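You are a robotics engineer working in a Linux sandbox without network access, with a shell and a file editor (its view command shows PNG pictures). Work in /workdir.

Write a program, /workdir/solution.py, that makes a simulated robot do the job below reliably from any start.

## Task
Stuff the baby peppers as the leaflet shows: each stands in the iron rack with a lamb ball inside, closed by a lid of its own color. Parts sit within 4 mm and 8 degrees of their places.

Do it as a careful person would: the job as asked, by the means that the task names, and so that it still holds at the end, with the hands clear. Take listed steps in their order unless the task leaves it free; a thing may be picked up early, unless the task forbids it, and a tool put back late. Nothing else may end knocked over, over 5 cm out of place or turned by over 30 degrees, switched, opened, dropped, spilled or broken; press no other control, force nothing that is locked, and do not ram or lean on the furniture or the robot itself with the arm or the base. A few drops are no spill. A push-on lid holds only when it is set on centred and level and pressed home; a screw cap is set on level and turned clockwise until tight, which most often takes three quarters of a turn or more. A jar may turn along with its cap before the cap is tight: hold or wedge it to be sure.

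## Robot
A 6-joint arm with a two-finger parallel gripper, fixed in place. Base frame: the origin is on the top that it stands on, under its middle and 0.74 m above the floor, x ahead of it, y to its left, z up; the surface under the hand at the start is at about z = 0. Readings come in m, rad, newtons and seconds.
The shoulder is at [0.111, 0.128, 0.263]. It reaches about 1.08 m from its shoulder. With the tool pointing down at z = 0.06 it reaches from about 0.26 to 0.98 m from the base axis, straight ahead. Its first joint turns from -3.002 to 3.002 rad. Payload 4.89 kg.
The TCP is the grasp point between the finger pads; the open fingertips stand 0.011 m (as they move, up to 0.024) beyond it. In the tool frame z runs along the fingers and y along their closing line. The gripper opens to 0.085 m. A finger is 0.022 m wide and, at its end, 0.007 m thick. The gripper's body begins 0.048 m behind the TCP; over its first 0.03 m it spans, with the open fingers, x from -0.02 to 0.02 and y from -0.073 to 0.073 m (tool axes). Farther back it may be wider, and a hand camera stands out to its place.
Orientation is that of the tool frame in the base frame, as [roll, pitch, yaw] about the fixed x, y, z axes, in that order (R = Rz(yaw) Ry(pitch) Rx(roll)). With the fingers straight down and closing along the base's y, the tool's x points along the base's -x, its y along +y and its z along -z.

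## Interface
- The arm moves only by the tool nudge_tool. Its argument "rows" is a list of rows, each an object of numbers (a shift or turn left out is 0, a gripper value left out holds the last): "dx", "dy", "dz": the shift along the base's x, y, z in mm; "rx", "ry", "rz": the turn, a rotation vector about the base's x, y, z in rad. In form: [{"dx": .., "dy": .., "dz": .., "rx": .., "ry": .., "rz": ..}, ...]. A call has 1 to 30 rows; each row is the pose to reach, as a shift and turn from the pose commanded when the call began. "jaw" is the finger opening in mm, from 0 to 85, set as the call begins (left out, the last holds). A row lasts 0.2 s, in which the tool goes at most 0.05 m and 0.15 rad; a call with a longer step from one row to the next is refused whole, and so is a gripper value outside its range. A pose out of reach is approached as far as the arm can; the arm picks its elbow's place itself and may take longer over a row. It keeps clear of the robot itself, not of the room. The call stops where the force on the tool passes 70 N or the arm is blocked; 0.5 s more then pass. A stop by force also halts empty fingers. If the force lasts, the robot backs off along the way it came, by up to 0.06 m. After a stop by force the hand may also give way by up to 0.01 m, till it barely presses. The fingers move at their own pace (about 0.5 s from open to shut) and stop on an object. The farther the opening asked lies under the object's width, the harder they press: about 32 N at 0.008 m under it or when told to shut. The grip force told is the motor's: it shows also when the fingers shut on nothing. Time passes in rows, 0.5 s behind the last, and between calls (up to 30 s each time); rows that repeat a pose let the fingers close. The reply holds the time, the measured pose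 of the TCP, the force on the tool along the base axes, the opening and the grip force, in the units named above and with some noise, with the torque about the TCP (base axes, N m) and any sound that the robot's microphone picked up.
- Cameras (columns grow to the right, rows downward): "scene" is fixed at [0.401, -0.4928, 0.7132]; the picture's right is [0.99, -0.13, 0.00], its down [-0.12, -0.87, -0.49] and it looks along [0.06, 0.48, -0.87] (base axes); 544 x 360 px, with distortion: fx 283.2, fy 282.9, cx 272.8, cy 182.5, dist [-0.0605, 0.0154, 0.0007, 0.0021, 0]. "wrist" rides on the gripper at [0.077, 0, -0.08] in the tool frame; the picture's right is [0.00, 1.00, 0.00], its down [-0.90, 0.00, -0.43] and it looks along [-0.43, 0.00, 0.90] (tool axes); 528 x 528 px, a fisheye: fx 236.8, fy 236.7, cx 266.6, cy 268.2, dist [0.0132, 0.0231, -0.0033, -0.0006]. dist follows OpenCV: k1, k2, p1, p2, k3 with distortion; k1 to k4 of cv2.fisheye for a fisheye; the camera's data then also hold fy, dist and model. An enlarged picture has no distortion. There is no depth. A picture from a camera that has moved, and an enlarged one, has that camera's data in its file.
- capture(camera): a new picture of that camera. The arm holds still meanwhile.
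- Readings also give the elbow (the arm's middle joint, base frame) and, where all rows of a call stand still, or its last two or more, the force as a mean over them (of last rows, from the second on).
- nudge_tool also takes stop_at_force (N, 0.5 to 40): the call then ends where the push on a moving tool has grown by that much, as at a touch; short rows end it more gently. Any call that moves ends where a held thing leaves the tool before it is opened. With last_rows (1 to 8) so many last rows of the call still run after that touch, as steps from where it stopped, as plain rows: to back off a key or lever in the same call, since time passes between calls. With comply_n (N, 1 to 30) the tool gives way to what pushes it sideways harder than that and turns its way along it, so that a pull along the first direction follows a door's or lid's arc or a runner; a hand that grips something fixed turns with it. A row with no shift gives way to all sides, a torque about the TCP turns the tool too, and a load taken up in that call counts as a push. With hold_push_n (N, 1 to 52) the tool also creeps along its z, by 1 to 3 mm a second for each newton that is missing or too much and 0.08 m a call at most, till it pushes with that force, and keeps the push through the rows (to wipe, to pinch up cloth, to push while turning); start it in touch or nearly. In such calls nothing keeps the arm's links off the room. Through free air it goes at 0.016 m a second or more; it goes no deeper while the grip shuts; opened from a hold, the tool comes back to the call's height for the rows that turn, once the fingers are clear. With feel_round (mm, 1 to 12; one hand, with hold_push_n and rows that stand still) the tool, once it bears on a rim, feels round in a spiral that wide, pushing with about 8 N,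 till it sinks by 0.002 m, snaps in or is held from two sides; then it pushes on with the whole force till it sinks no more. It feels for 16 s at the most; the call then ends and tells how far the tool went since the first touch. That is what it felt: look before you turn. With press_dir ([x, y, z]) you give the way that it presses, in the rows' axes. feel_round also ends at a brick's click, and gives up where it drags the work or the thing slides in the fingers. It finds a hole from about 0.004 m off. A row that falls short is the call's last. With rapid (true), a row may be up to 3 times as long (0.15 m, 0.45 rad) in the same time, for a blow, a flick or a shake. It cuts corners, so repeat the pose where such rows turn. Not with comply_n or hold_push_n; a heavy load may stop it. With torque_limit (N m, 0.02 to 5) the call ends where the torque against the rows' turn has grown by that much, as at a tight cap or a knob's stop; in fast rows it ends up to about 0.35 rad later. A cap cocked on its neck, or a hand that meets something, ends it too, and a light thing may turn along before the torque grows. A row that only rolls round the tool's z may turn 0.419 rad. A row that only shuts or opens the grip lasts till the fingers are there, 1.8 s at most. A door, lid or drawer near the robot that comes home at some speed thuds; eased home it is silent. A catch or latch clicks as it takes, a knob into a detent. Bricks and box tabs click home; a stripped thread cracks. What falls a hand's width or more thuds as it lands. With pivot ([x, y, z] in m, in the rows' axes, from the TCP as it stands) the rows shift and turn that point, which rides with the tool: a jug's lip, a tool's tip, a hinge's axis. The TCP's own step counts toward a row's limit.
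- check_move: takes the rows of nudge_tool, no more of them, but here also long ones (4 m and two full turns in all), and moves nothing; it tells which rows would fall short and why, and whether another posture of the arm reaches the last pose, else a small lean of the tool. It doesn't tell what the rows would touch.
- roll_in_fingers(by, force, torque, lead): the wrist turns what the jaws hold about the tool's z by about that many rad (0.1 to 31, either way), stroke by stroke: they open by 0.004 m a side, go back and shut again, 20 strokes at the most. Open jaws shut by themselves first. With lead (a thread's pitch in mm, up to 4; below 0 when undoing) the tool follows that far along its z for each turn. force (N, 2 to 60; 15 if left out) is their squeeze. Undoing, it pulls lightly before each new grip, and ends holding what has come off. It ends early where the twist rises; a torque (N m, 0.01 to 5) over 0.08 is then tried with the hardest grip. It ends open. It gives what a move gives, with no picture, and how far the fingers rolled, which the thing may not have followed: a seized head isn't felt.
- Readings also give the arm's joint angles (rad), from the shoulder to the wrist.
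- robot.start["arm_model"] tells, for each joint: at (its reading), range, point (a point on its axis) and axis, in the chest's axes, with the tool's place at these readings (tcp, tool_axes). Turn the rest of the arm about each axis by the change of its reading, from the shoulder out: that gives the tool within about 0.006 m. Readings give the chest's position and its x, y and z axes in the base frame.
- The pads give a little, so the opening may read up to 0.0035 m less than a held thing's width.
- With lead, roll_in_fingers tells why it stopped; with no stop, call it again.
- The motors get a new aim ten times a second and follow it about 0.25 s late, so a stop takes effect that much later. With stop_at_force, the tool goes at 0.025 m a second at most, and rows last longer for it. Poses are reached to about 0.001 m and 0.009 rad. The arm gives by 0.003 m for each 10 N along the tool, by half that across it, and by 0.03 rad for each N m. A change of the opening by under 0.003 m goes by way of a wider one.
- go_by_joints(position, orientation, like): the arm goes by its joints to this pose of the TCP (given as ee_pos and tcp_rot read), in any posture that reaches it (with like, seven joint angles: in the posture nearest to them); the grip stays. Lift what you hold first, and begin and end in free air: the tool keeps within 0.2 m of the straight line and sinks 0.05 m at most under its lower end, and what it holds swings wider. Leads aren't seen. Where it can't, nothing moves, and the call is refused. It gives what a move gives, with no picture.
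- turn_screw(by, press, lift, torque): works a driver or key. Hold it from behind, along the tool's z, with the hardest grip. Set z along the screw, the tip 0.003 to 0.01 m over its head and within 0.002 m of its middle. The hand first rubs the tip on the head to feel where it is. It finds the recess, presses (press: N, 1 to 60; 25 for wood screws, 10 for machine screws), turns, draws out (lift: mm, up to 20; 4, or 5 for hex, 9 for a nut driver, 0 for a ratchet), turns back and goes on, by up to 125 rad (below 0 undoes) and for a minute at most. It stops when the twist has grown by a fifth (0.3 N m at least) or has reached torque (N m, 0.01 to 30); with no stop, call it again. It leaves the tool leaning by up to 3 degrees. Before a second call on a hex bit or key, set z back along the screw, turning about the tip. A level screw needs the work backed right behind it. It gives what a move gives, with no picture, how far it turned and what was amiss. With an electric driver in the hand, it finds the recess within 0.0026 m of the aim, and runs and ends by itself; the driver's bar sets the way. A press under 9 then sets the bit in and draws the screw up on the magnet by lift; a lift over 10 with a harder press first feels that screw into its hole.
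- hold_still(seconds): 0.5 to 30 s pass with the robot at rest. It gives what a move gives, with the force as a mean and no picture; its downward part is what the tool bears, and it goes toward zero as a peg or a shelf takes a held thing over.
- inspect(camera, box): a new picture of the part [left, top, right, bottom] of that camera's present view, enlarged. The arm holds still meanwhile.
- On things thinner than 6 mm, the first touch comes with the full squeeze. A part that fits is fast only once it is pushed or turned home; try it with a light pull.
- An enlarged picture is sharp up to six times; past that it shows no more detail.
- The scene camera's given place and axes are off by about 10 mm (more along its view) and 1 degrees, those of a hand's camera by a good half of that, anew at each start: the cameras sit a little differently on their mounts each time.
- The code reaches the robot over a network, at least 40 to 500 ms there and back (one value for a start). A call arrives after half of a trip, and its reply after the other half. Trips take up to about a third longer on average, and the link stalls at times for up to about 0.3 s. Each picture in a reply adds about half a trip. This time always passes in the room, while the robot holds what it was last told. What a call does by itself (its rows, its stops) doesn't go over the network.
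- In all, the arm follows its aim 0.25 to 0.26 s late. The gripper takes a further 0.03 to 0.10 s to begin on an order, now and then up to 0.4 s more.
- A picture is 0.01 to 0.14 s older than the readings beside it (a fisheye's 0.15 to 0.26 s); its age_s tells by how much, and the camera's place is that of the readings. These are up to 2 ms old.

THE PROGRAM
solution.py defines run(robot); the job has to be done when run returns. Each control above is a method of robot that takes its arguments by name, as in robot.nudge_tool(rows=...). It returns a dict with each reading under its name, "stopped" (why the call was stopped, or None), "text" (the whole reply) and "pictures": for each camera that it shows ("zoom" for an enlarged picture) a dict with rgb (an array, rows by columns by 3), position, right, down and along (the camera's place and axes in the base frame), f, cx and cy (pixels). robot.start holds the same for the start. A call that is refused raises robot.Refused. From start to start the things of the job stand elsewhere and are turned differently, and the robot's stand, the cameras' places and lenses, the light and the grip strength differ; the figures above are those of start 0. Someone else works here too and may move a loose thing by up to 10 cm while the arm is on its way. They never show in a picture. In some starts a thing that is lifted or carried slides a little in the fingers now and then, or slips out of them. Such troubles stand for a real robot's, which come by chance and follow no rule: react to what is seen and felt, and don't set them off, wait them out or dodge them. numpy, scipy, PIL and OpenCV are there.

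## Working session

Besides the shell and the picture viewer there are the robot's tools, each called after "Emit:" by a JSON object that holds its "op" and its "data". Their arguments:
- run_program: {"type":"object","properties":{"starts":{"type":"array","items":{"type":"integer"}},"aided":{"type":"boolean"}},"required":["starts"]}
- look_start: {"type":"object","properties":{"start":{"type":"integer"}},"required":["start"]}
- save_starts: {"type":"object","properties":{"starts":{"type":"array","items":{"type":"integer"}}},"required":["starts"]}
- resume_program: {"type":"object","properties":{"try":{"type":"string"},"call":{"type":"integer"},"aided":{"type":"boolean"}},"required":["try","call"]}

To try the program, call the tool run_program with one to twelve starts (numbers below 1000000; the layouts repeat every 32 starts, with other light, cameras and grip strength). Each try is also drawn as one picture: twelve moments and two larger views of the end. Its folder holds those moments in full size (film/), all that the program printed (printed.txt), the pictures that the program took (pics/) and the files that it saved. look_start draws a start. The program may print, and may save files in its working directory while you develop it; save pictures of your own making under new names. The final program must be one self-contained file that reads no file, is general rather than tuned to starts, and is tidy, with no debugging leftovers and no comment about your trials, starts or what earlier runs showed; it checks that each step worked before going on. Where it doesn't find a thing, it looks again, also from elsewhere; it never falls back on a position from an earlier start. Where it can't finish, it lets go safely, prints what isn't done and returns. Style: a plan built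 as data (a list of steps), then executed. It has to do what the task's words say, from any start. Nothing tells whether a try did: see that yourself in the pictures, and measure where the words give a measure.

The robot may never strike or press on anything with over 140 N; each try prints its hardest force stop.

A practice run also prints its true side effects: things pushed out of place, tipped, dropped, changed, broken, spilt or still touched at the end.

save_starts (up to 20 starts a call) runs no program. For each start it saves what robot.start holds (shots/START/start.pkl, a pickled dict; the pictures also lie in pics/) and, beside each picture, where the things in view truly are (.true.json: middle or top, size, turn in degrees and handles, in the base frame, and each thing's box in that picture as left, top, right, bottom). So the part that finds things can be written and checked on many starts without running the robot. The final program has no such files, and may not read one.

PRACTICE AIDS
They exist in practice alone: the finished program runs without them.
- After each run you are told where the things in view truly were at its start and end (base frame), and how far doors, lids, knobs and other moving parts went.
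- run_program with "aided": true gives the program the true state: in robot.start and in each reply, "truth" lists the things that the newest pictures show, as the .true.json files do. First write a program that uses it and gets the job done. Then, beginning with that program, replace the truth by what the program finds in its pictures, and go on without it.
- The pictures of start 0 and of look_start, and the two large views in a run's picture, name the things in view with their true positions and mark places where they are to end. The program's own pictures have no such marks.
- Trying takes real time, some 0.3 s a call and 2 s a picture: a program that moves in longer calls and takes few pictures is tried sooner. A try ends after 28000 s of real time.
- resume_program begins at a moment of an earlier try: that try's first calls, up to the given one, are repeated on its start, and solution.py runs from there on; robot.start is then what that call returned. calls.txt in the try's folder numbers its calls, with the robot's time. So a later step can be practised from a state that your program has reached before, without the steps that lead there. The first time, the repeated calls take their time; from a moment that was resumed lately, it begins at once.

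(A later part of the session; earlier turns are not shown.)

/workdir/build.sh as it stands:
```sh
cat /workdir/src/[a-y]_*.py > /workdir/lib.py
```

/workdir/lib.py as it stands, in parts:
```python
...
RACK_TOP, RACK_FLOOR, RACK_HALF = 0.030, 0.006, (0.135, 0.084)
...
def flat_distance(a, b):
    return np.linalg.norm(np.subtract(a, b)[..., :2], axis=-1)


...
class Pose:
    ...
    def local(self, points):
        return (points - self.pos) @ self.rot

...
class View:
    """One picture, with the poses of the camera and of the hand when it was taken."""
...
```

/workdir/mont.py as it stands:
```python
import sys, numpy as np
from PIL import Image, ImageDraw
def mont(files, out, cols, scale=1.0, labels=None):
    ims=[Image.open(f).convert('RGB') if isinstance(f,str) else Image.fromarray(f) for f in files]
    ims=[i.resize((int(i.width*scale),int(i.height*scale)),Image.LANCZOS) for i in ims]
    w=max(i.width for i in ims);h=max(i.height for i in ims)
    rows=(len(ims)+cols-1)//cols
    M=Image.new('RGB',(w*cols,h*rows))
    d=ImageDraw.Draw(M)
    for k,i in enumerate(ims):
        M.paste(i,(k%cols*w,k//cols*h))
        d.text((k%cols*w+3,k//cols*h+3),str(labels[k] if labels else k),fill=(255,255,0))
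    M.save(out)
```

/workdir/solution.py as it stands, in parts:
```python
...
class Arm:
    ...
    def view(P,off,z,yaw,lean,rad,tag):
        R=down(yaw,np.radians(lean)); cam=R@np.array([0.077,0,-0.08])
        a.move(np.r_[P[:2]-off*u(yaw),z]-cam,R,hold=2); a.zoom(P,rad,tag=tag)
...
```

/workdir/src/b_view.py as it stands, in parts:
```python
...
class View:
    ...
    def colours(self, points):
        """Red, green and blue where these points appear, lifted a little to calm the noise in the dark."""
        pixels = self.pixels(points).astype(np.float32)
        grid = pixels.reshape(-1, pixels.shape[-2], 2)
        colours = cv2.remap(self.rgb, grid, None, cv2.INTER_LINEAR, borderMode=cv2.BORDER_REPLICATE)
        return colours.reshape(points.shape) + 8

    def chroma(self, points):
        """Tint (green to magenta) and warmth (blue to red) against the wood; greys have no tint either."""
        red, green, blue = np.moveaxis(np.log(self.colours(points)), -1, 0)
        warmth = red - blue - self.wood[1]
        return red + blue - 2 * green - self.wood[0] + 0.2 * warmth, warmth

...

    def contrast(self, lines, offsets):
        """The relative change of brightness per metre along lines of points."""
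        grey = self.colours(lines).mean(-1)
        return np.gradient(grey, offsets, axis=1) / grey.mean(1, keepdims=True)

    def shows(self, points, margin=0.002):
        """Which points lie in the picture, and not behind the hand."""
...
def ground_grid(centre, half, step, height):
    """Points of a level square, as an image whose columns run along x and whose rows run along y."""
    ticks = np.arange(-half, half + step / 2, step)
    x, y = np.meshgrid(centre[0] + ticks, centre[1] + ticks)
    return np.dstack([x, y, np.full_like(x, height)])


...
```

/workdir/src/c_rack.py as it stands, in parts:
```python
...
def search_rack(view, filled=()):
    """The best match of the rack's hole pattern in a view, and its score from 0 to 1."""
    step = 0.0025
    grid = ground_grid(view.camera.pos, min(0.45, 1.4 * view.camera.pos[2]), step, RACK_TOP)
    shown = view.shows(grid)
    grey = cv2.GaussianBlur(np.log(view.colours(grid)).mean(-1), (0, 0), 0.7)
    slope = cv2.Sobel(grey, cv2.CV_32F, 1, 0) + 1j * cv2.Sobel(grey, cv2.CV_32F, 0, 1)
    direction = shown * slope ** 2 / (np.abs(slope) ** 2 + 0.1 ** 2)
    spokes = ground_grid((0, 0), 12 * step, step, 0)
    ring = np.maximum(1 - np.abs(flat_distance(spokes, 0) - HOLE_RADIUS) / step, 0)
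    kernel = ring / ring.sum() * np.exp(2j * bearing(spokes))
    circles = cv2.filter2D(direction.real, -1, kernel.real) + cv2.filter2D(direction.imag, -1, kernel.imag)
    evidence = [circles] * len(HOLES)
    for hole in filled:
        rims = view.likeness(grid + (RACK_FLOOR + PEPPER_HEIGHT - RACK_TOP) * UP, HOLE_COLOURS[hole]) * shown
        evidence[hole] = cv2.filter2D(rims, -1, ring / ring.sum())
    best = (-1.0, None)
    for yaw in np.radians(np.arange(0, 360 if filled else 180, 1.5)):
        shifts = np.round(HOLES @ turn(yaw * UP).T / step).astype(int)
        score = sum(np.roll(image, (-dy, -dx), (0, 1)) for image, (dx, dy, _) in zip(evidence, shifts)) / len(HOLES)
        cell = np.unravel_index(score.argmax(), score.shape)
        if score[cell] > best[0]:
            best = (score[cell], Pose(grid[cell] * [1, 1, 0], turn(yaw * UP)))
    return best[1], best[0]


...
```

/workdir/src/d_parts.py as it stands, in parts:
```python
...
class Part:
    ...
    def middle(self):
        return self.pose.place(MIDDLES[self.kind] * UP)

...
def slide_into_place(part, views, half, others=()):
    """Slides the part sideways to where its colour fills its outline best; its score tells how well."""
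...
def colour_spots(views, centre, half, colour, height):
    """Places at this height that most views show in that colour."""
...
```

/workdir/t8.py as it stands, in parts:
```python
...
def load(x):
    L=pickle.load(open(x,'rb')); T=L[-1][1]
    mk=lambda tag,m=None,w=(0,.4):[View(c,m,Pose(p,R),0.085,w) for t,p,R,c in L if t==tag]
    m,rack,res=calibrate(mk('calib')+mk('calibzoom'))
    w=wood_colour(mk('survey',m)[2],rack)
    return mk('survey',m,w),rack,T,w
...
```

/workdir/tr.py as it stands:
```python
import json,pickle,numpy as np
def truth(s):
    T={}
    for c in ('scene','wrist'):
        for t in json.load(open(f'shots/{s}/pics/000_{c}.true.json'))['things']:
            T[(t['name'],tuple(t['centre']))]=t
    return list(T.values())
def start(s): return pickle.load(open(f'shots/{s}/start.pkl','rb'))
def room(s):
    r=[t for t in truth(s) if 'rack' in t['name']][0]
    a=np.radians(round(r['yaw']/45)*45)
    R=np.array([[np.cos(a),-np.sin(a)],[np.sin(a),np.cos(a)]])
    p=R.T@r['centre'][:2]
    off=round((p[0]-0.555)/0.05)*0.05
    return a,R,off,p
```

View /workdir/v/a.png

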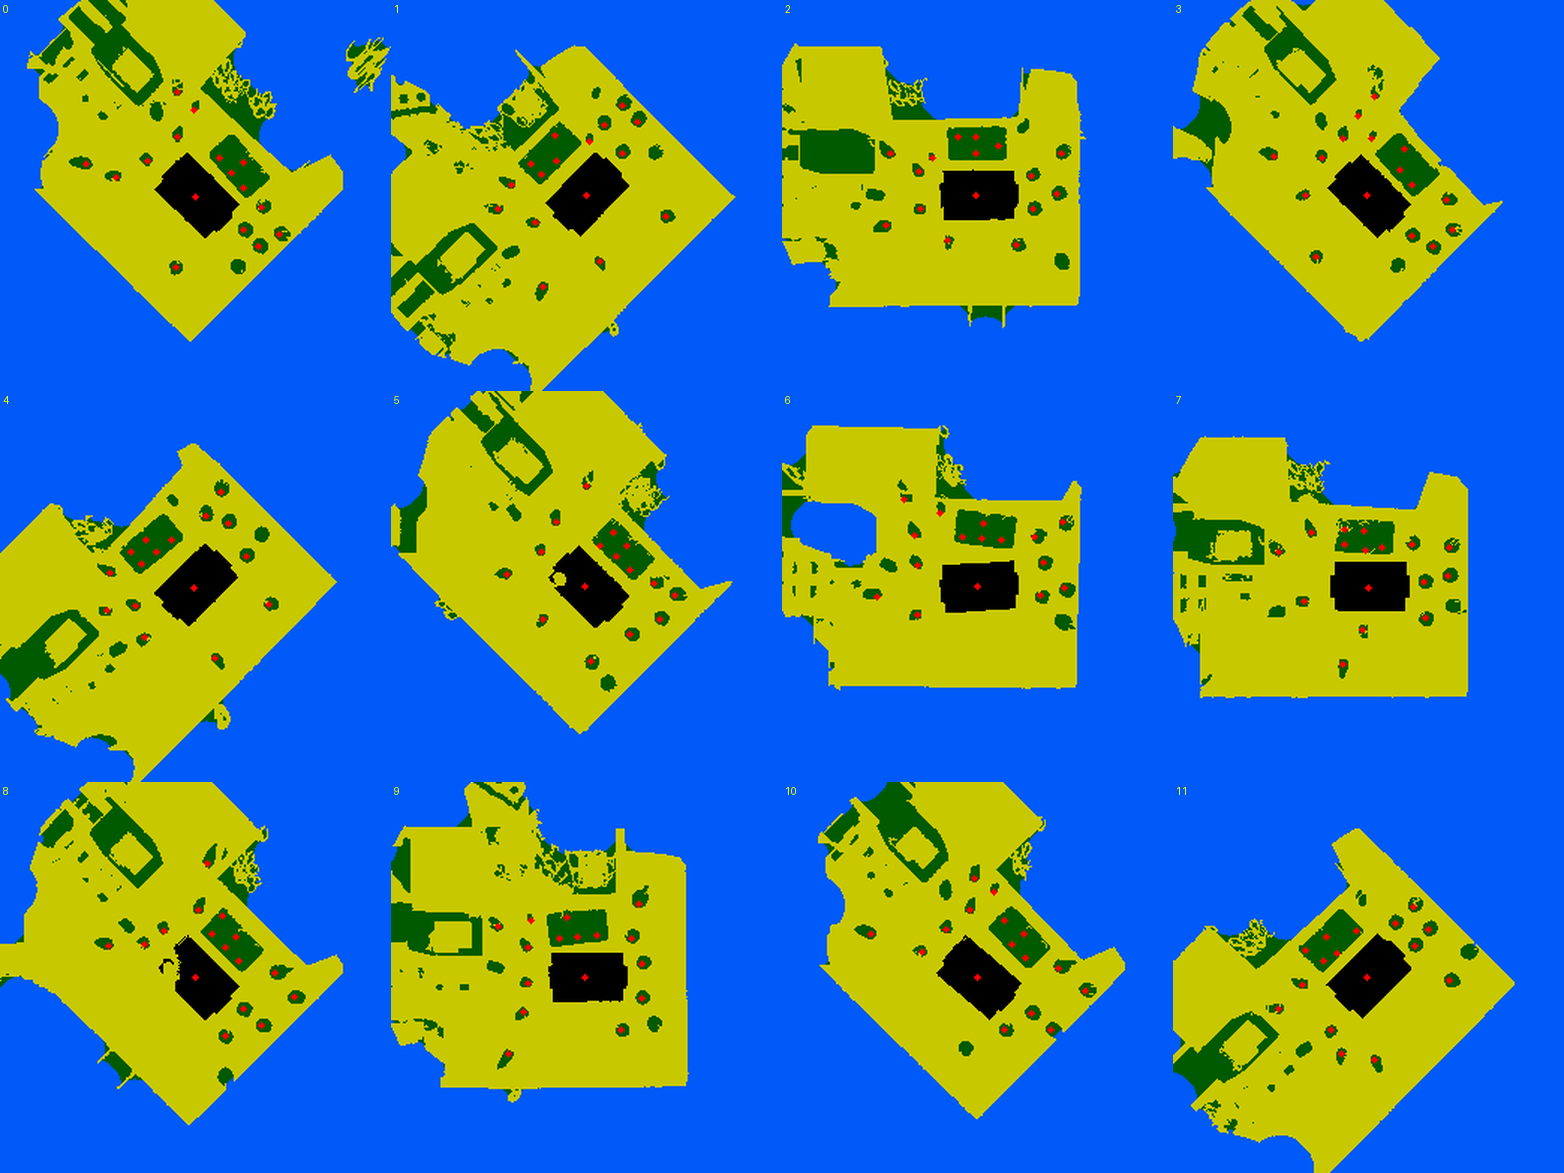

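```bash
cd /workdir && python3 - <<'E'
import re
s=open('src/b_view.py').read()
s=s.replace('''    def contrast(self, lines, offsets):''','''    def wooden(self, points):
        tint, warmth = self.chroma(points)
        return (np.abs(tint) < 0.14) & (np.abs(warmth) < 0.27) & (self.colours(points).mean(-1) > 40)

    def contrast(self, lines, offsets):''')
open('src/b_view.py','w').write(s)
E
cat > src/e_room.py <<'E'


# ---------------------------------------------------------------- the room

def disc(radius):
    return cv2.getStructuringElement(cv2.MORPH_ELLIPSE, (2 * radius + 1,) * 2)


class Room:
    """What hides the table top: large areas count as tall (wall, leaflet), small ones as low clutter."""
    STEP, HALF = 0.005, 0.8

    def __init__(self, views, rack, parts=()):
        grid = ground_grid(rack.pos, self.HALF, self.STEP, 0)
        self.corner = grid[0, 0, :2]
        wood = np.any([view.wooden(grid) & view.shows(grid, 0.004) for view in views], 0).astype(np.uint8)
        _, labels, stats, _ = cv2.connectedComponentsWithStats(cv2.morphologyEx(wood, cv2.MORPH_OPEN, disc(1)))
        table = ((stats[:, cv2.CC_STAT_AREA] > 600)[labels] & (labels > 0)).astype(np.uint8)
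        for _ in range(25):
            table = cv2.dilate(table, disc(1)) & wood
        hidden = (table == 0) & np.any(np.abs(rack.local(grid)[..., :2]) > np.add(RACK_HALF, 0.02), -1)
        for part in parts:
            hidden &= flat_distance(grid, part.middle) > 0.033
        hidden = hidden.astype(np.uint8)
        tall = cv2.morphologyEx(hidden, cv2.MORPH_OPEN, disc(16))
        for _ in range(4):
            tall = cv2.dilate(tall, disc(1)) & hidden
        self.tall, self.low = self.distances(tall), self.distances(cv2.morphologyEx(hidden, cv2.MORPH_OPEN, disc(1)))

    def distances(self, mask):
        """How far each cell lies outside the mask; below zero inside."""
        outside, inside = (cv2.distanceTransform(m, cv2.DIST_L2, cv2.DIST_MASK_PRECISE) for m in (1 - mask, mask))
        return (outside - inside) * self.STEP

    def read(self, distances, points):
        cells = np.clip(np.round((points[..., :2] - self.corner) / self.STEP), 0, len(distances) - 1).astype(int)
        return distances[cells[..., 1], cells[..., 0]]


def find_parts(views, rack, room, known=()):
    """The upright parts that the views show, apart from the known ones, the best seen first."""
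    found = []
    for colour in ("red", "yellow", "green", "lamb"):
        for spot in colour_spots(views, rack.pos, 0.55, colour, 0.018):
            if room.read(room.tall, spot) < -0.03:
                continue
            for kind in ["ball"] if colour == "lamb" else ["pepper", "lid"]:
                guess = Part(kind, colour, Pose(spot * [1, 1, kind == "ball"]))
                found.append(slide_into_place(guess, views, 0.021))
    parts = []
    for part in sorted(found, key=lambda part: -part.score):
        if part.score > 0.25 and all(flat_distance(part.middle, other.middle) > 0.9 * (RADII[part.kind] + RADII[other.kind])
                                     for other in [*parts, *known]):
            parts.append(part)
    return parts
E
sed -i 's/^MIDDLES = .*/&\nRADII = {"pepper": 0.027, "lid": 0.0255, "ball": 0.0165}/' src/d_parts.py
sh build.sh; cat > t9.py <<'E'
from t8 import *
from mont import mont
ims=[]
for x in sorted(glob.glob('runs/009_start*/log.pkl')):
    V,rack,T,w=load(x); t0=time.time()
    room=Room(V,rack); P=find_parts(V,rack,room); room=Room(V,rack,P)
    im=np.dstack([(room.low>0)*200,(room.tall>0)*150,(room.tall<0)*250]).astype(np.uint8)
    out=[];errs=[];sc=[]
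    for p in P:
        t=min(T,key=lambda t:flat_distance(t['centre'],p.middle)); d=flat_distance(t['centre'],p.middle)
        ok=d<0.015 and p.colour in t['name'] and (('lid' in t['name'])==(p.kind=='lid'))
        if ok: errs.append(d*1000); sc.append(p.score); t['ok']=1
        else: out.append('%s %.2f %s'%(p,p.score,np.round(rack.local(p.middle)[:2],2)))
        c=(p.middle[:2]-room.corner)/0.005
        cv2.circle(im,(int(c[0]),int(c[1])),3,(255,0,0) if ok else (255,255,255),-1)
    print(x[14:16],len(P),'err %.1f min %.2f %.1fs'%(max(errs),min(sc),time.time()-t0),out,'MISS',[t['name'] for t in T if 'ok' not in t and 'rack' not in t['name']], np.sort([room.read(room.tall,p.middle) for p in P])[:2])
    ims.append(im[::-1][30:-30,30:-30])
mont(ims,'v/a.png',4,1.5)
E
python3 t9.py
```

```text
32 22 err 6.6 min 0.51 1.8s ['red lid 0.94 [-0.26  0.07]', 'lamb ball 0.92 [-0.1  -0.19]', 'red pepper 0.69 [ 0.28 -0.1 ]', 'lamb ball 0.37 [ 0.65 -0.07]', 'red lid 0.31 [ 0.55 -0.12]', 'lamb ball 0.29 [ 0.5  -0.17]', 'red pepper 0.28 [ 0.36 -0.1 ]'] MISS [] [0.04 0.04]
33 24 err 3.5 min 0.43 1.6s ['lamb ball 0.97 [0.26 0.2 ]', 'red lid 0.93 [ 0.26 -0.07]', 'red pepper 0.76 [-0.3   0.05]', 'red pepper 0.36 [-0.35  0.2 ]', 'lamb ball 0.36 [-0.51  0.21]', 'red lid 0.31 [-0.35  0.12]', 'lamb ball 0.31 [-0.48  0.19]', 'red lid 0.27 [-0.53  0.15]', 'red lid 0.27 [-0.44  0.23]'] MISS [] [0.05 0.05]
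34 23 err 6.1 min 0.66 1.7s ['lamb ball 0.93 [0.15 0.21]', 'red lid 0.91 [ 0.27 -0.22]', 'red pepper 0.78 [-0.32  0.  ]', 'red lid 0.39 [-0.36  0.1 ]', 'red lid 0.31 [-0.54  0.13]', 'lamb ball 0.30 [-0.5   0.17]', 'lamb ball 0.28 [-0.44  0.17]', 'red pepper 0.25 [-0.36  0.17]'] MISS [] [0.06 0.06]
35 24 err 4.1 min 0.58 1.7s ['red lid 0.88 [-0.23  0.09]', 'lamb ball 0.79 [-0.08 -0.19]', 'red pepper 0.63 [ 0.27 -0.06]', 'red pepper 0.36 [ 0.36 -0.17]', 'red lid 0.33 [ 0.54 -0.13]', 'lamb ball 0.31 [ 0.5  -0.17]', 'red lid 0.31 [ 0.37 -0.1 ]', 'red lid 0.26 [ 0.49 -0.21]', 'lamb ball 0.25 [ 0.53 -0.09]'] MISS [] [0.05 0.05]
36 24 err 3.8 min 0.47 1.7s ['red lid 0.87 [ 0.27 -0.03]', 'lamb ball 0.81 [0.14 0.24]', 'red pepper 0.70 [-0.32  0.03]', 'red pepper 0.38 [-0.35  0.21]', 'red lid 0.37 [-0.35  0.13]', 'lamb ball 0.36 [-0.49  0.2 ]', 'lamb ball 0.32 [-0.49  0.14]', 'red lid 0.27 [-0.53  0.17]', 'lamb ball 0.25 [-0.41  0.23]'] MISS [] [0.06 0.06]
37 22 err 5.3 min 0.51 1.6s ['red lid 0.93 [-0.27  0.17]', 'lamb ball 0.87 [-0.06 -0.2 ]', 'red pepper 0.67 [ 0.33 -0.  ]', 'red lid 0.38 [ 0.37 -0.1 ]', 'red pepper 0.36 [ 0.36 -0.17]', 'red lid 0.32 [ 0.54 -0.13]', 'lamb ball 0.27 [ 0.52 -0.19]'] MISS [] [0.05 0.06]
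38 20 err 8.0 min 0.55 1.5s ['lamb ball 0.87 [0.1 0.2]', 'red lid 0.86 [ 0.27 -0.13]', 'red pepper 0.57 [-0.28  0.08]', 'red pepper 0.36 [-0.34  0.24]', 'red lid 0.32 [-0.35  0.15]'] MISS [] [0.03 0.03]
39 24 err 3.6 min 0.63 1.4s ['lamb ball 0.97 [-0.05 -0.19]', 'red lid 0.96 [-0.28  0.06]', 'red pepper 0.82 [0.29 0.09]', 'red lid 0.40 [ 0.37 -0.09]', 'lamb ball 0.36 [ 0.5  -0.16]', 'red lid 0.36 [ 0.37 -0.17]', 'red lid 0.30 [ 0.55 -0.12]', 'lamb ball 0.30 [ 0.39 -0.02]', 'red lid 0.28 [ 0.47 -0.2 ]'] MISS [] [0.04 0.06]
40 23 err 3.4 min 0.74 1.2s ['lamb ball 0.93 [-0.06 -0.2 ]', 'red lid 0.87 [-0.3   0.16]', 'red pepper 0.67 [0.27 0.04]', 'lamb ball 0.44 [ 0.66 -0.07]', 'red lid 0.38 [ 0.36 -0.1 ]', 'lamb ball 0.27 [0.67 0.03]', 'lamb ball 0.26 [ 0.5  -0.17]', 'red lid 0.26 [ 0.54 -0.12]'] MISS [] [0.04 0.04]
41 22 err 4.5 min 0.48 1.2s ['red lid 0.93 [ 0.22 -0.15]', 'lamb ball 0.88 [0.03 0.2 ]', 'red pepper 0.69 [-0.29  0.03]', 'red lid 0.36 [-0.36  0.1 ]', 'red lid 0.32 [-0.54  0.13]', 'lamb ball 0.30 [-0.5   0.17]', 'lamb ball 0.29 [-0.51  0.09]'] MISS [] [0.07 0.08]
42 24 err 6.6 min 0.51 1.2s ['lamb ball 0.86 [-0.08 -0.21]', 'red lid 0.80 [-0.13  0.2 ]', 'red pepper 0.69 [ 0.26 -0.14]', 'red pepper 0.35 [ 0.35 -0.22]', 'red lid 0.34 [ 0.36 -0.14]', 'lamb ball 0.34 [ 0.49 -0.22]', 'lamb ball 0.28 [ 0.41 -0.24]', 'lamb ball 0.26 [ 0.46 -0.27]', 'red lid 0.26 [ 0.53 -0.19]'] MISS [] [0.03 0.05]
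43 23 err 5.3 min 0.57 1.1s ['lamb ball 0.98 [0.16 0.19]', 'red lid 0.96 [ 0.29 -0.17]', 'red pepper 0.85 [-0.31 -0.02]', 'lamb ball 0.36 [-0.52  0.19]', 'red lid 0.36 [-0.36  0.1 ]', 'red pepper 0.32 [-0.37  0.18]', 'red lid 0.31 [-0.54  0.13]', 'lamb ball 0.29 [-0.52  0.09]'] MISS [] [0.03 0.05]
```

View /workdir/v/a.png

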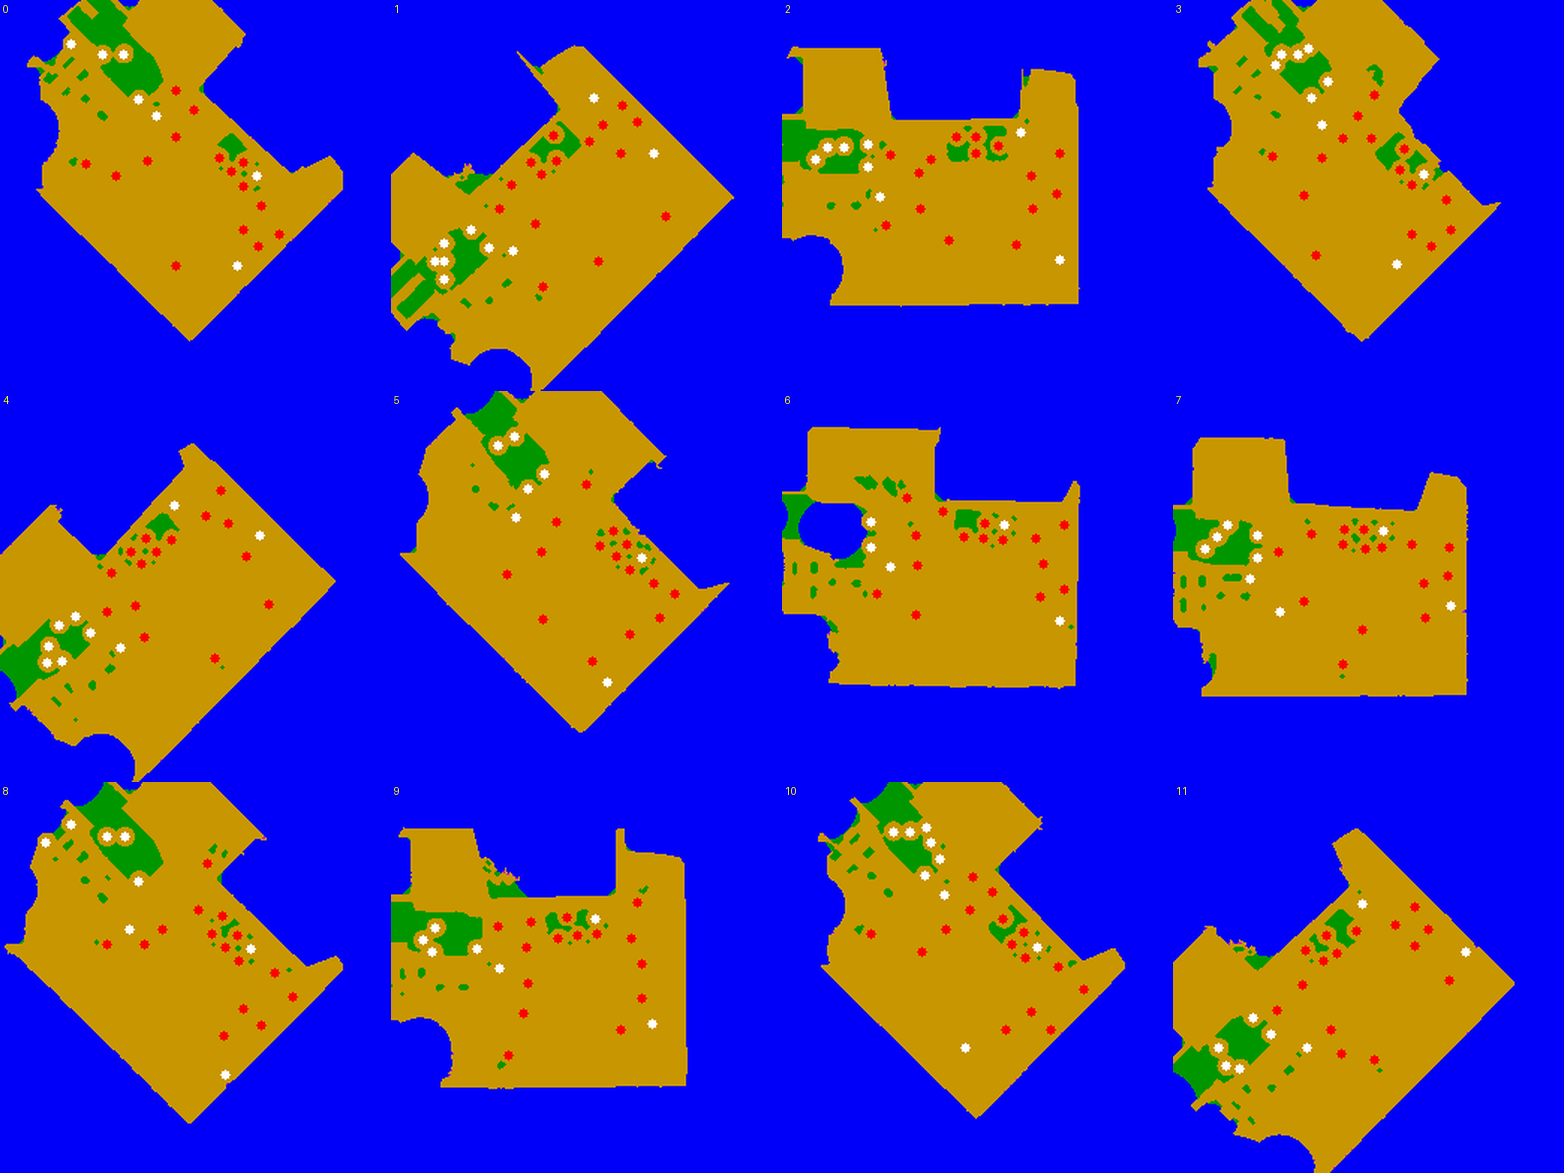

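```bash
cd /workdir && python3 - <<'E'
s=open('src/c_rack.py').read()
s=s.replace('''    grid = ground_grid(view.camera.pos, min(0.45, 1.4 * view.camera.pos[2]), step, RACK_TOP)
''','''    eye, sight = view.camera.pos, view.camera.rot[:, 2]
    grid = ground_grid(eye + sight * eye[2] / max(-sight[2], 0.5), min(0.5, 1.4 * eye[2]), step, RACK_TOP)
''')
open('src/c_rack.py','w').write(s)
E
sh build.sh; cat > t10.py <<'E'
from lib import *
import tr,time
out=[]
for s in range(32):
    S=tr.start(s); r=[t for t in tr.truth(s) if 'rack' in t['name']][0]
    t0=time.time(); p,sc=search_rack(View(S['pictures']['scene']))
    out.append('%d: %.2f %.3f'%(s,sc,flat_distance(p.pos,r['centre'])))
print(' | '.join(out),time.time()-t0)
E
python3 t10.py
```

```text
0: 0.97 0.009 | 1: 0.99 0.007 | 2: 0.95 0.025 | 3: 0.98 0.032 | 4: 0.97 0.019 | 5: 0.82 0.028 | 6: 0.98 0.008 | 7: 0.68 0.079 | 8: 0.97 0.009 | 9: 0.98 0.021 | 10: 0.96 0.027 | 11: 0.99 0.009 | 12: 0.99 0.015 | 13: 0.99 0.011 | 14: 0.98 0.012 | 15: 0.82 0.021 | 16: 0.98 0.015 | 17: 0.95 0.016 | 18: 0.98 0.035 | 19: 0.98 0.008 | 20: 0.98 0.014 | 21: 0.89 0.017 | 22: 0.99 0.004 | 23: 0.90 0.006 | 24: 0.99 0.012 | 25: 0.98 0.008 | 26: 0.98 0.022 | 27: 0.95 0.043 | 28: 0.96 0.008 | 29: 0.98 0.007 | 30: 0.87 0.022 | 31: 0.98 0.006 0.12096953392028809
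```

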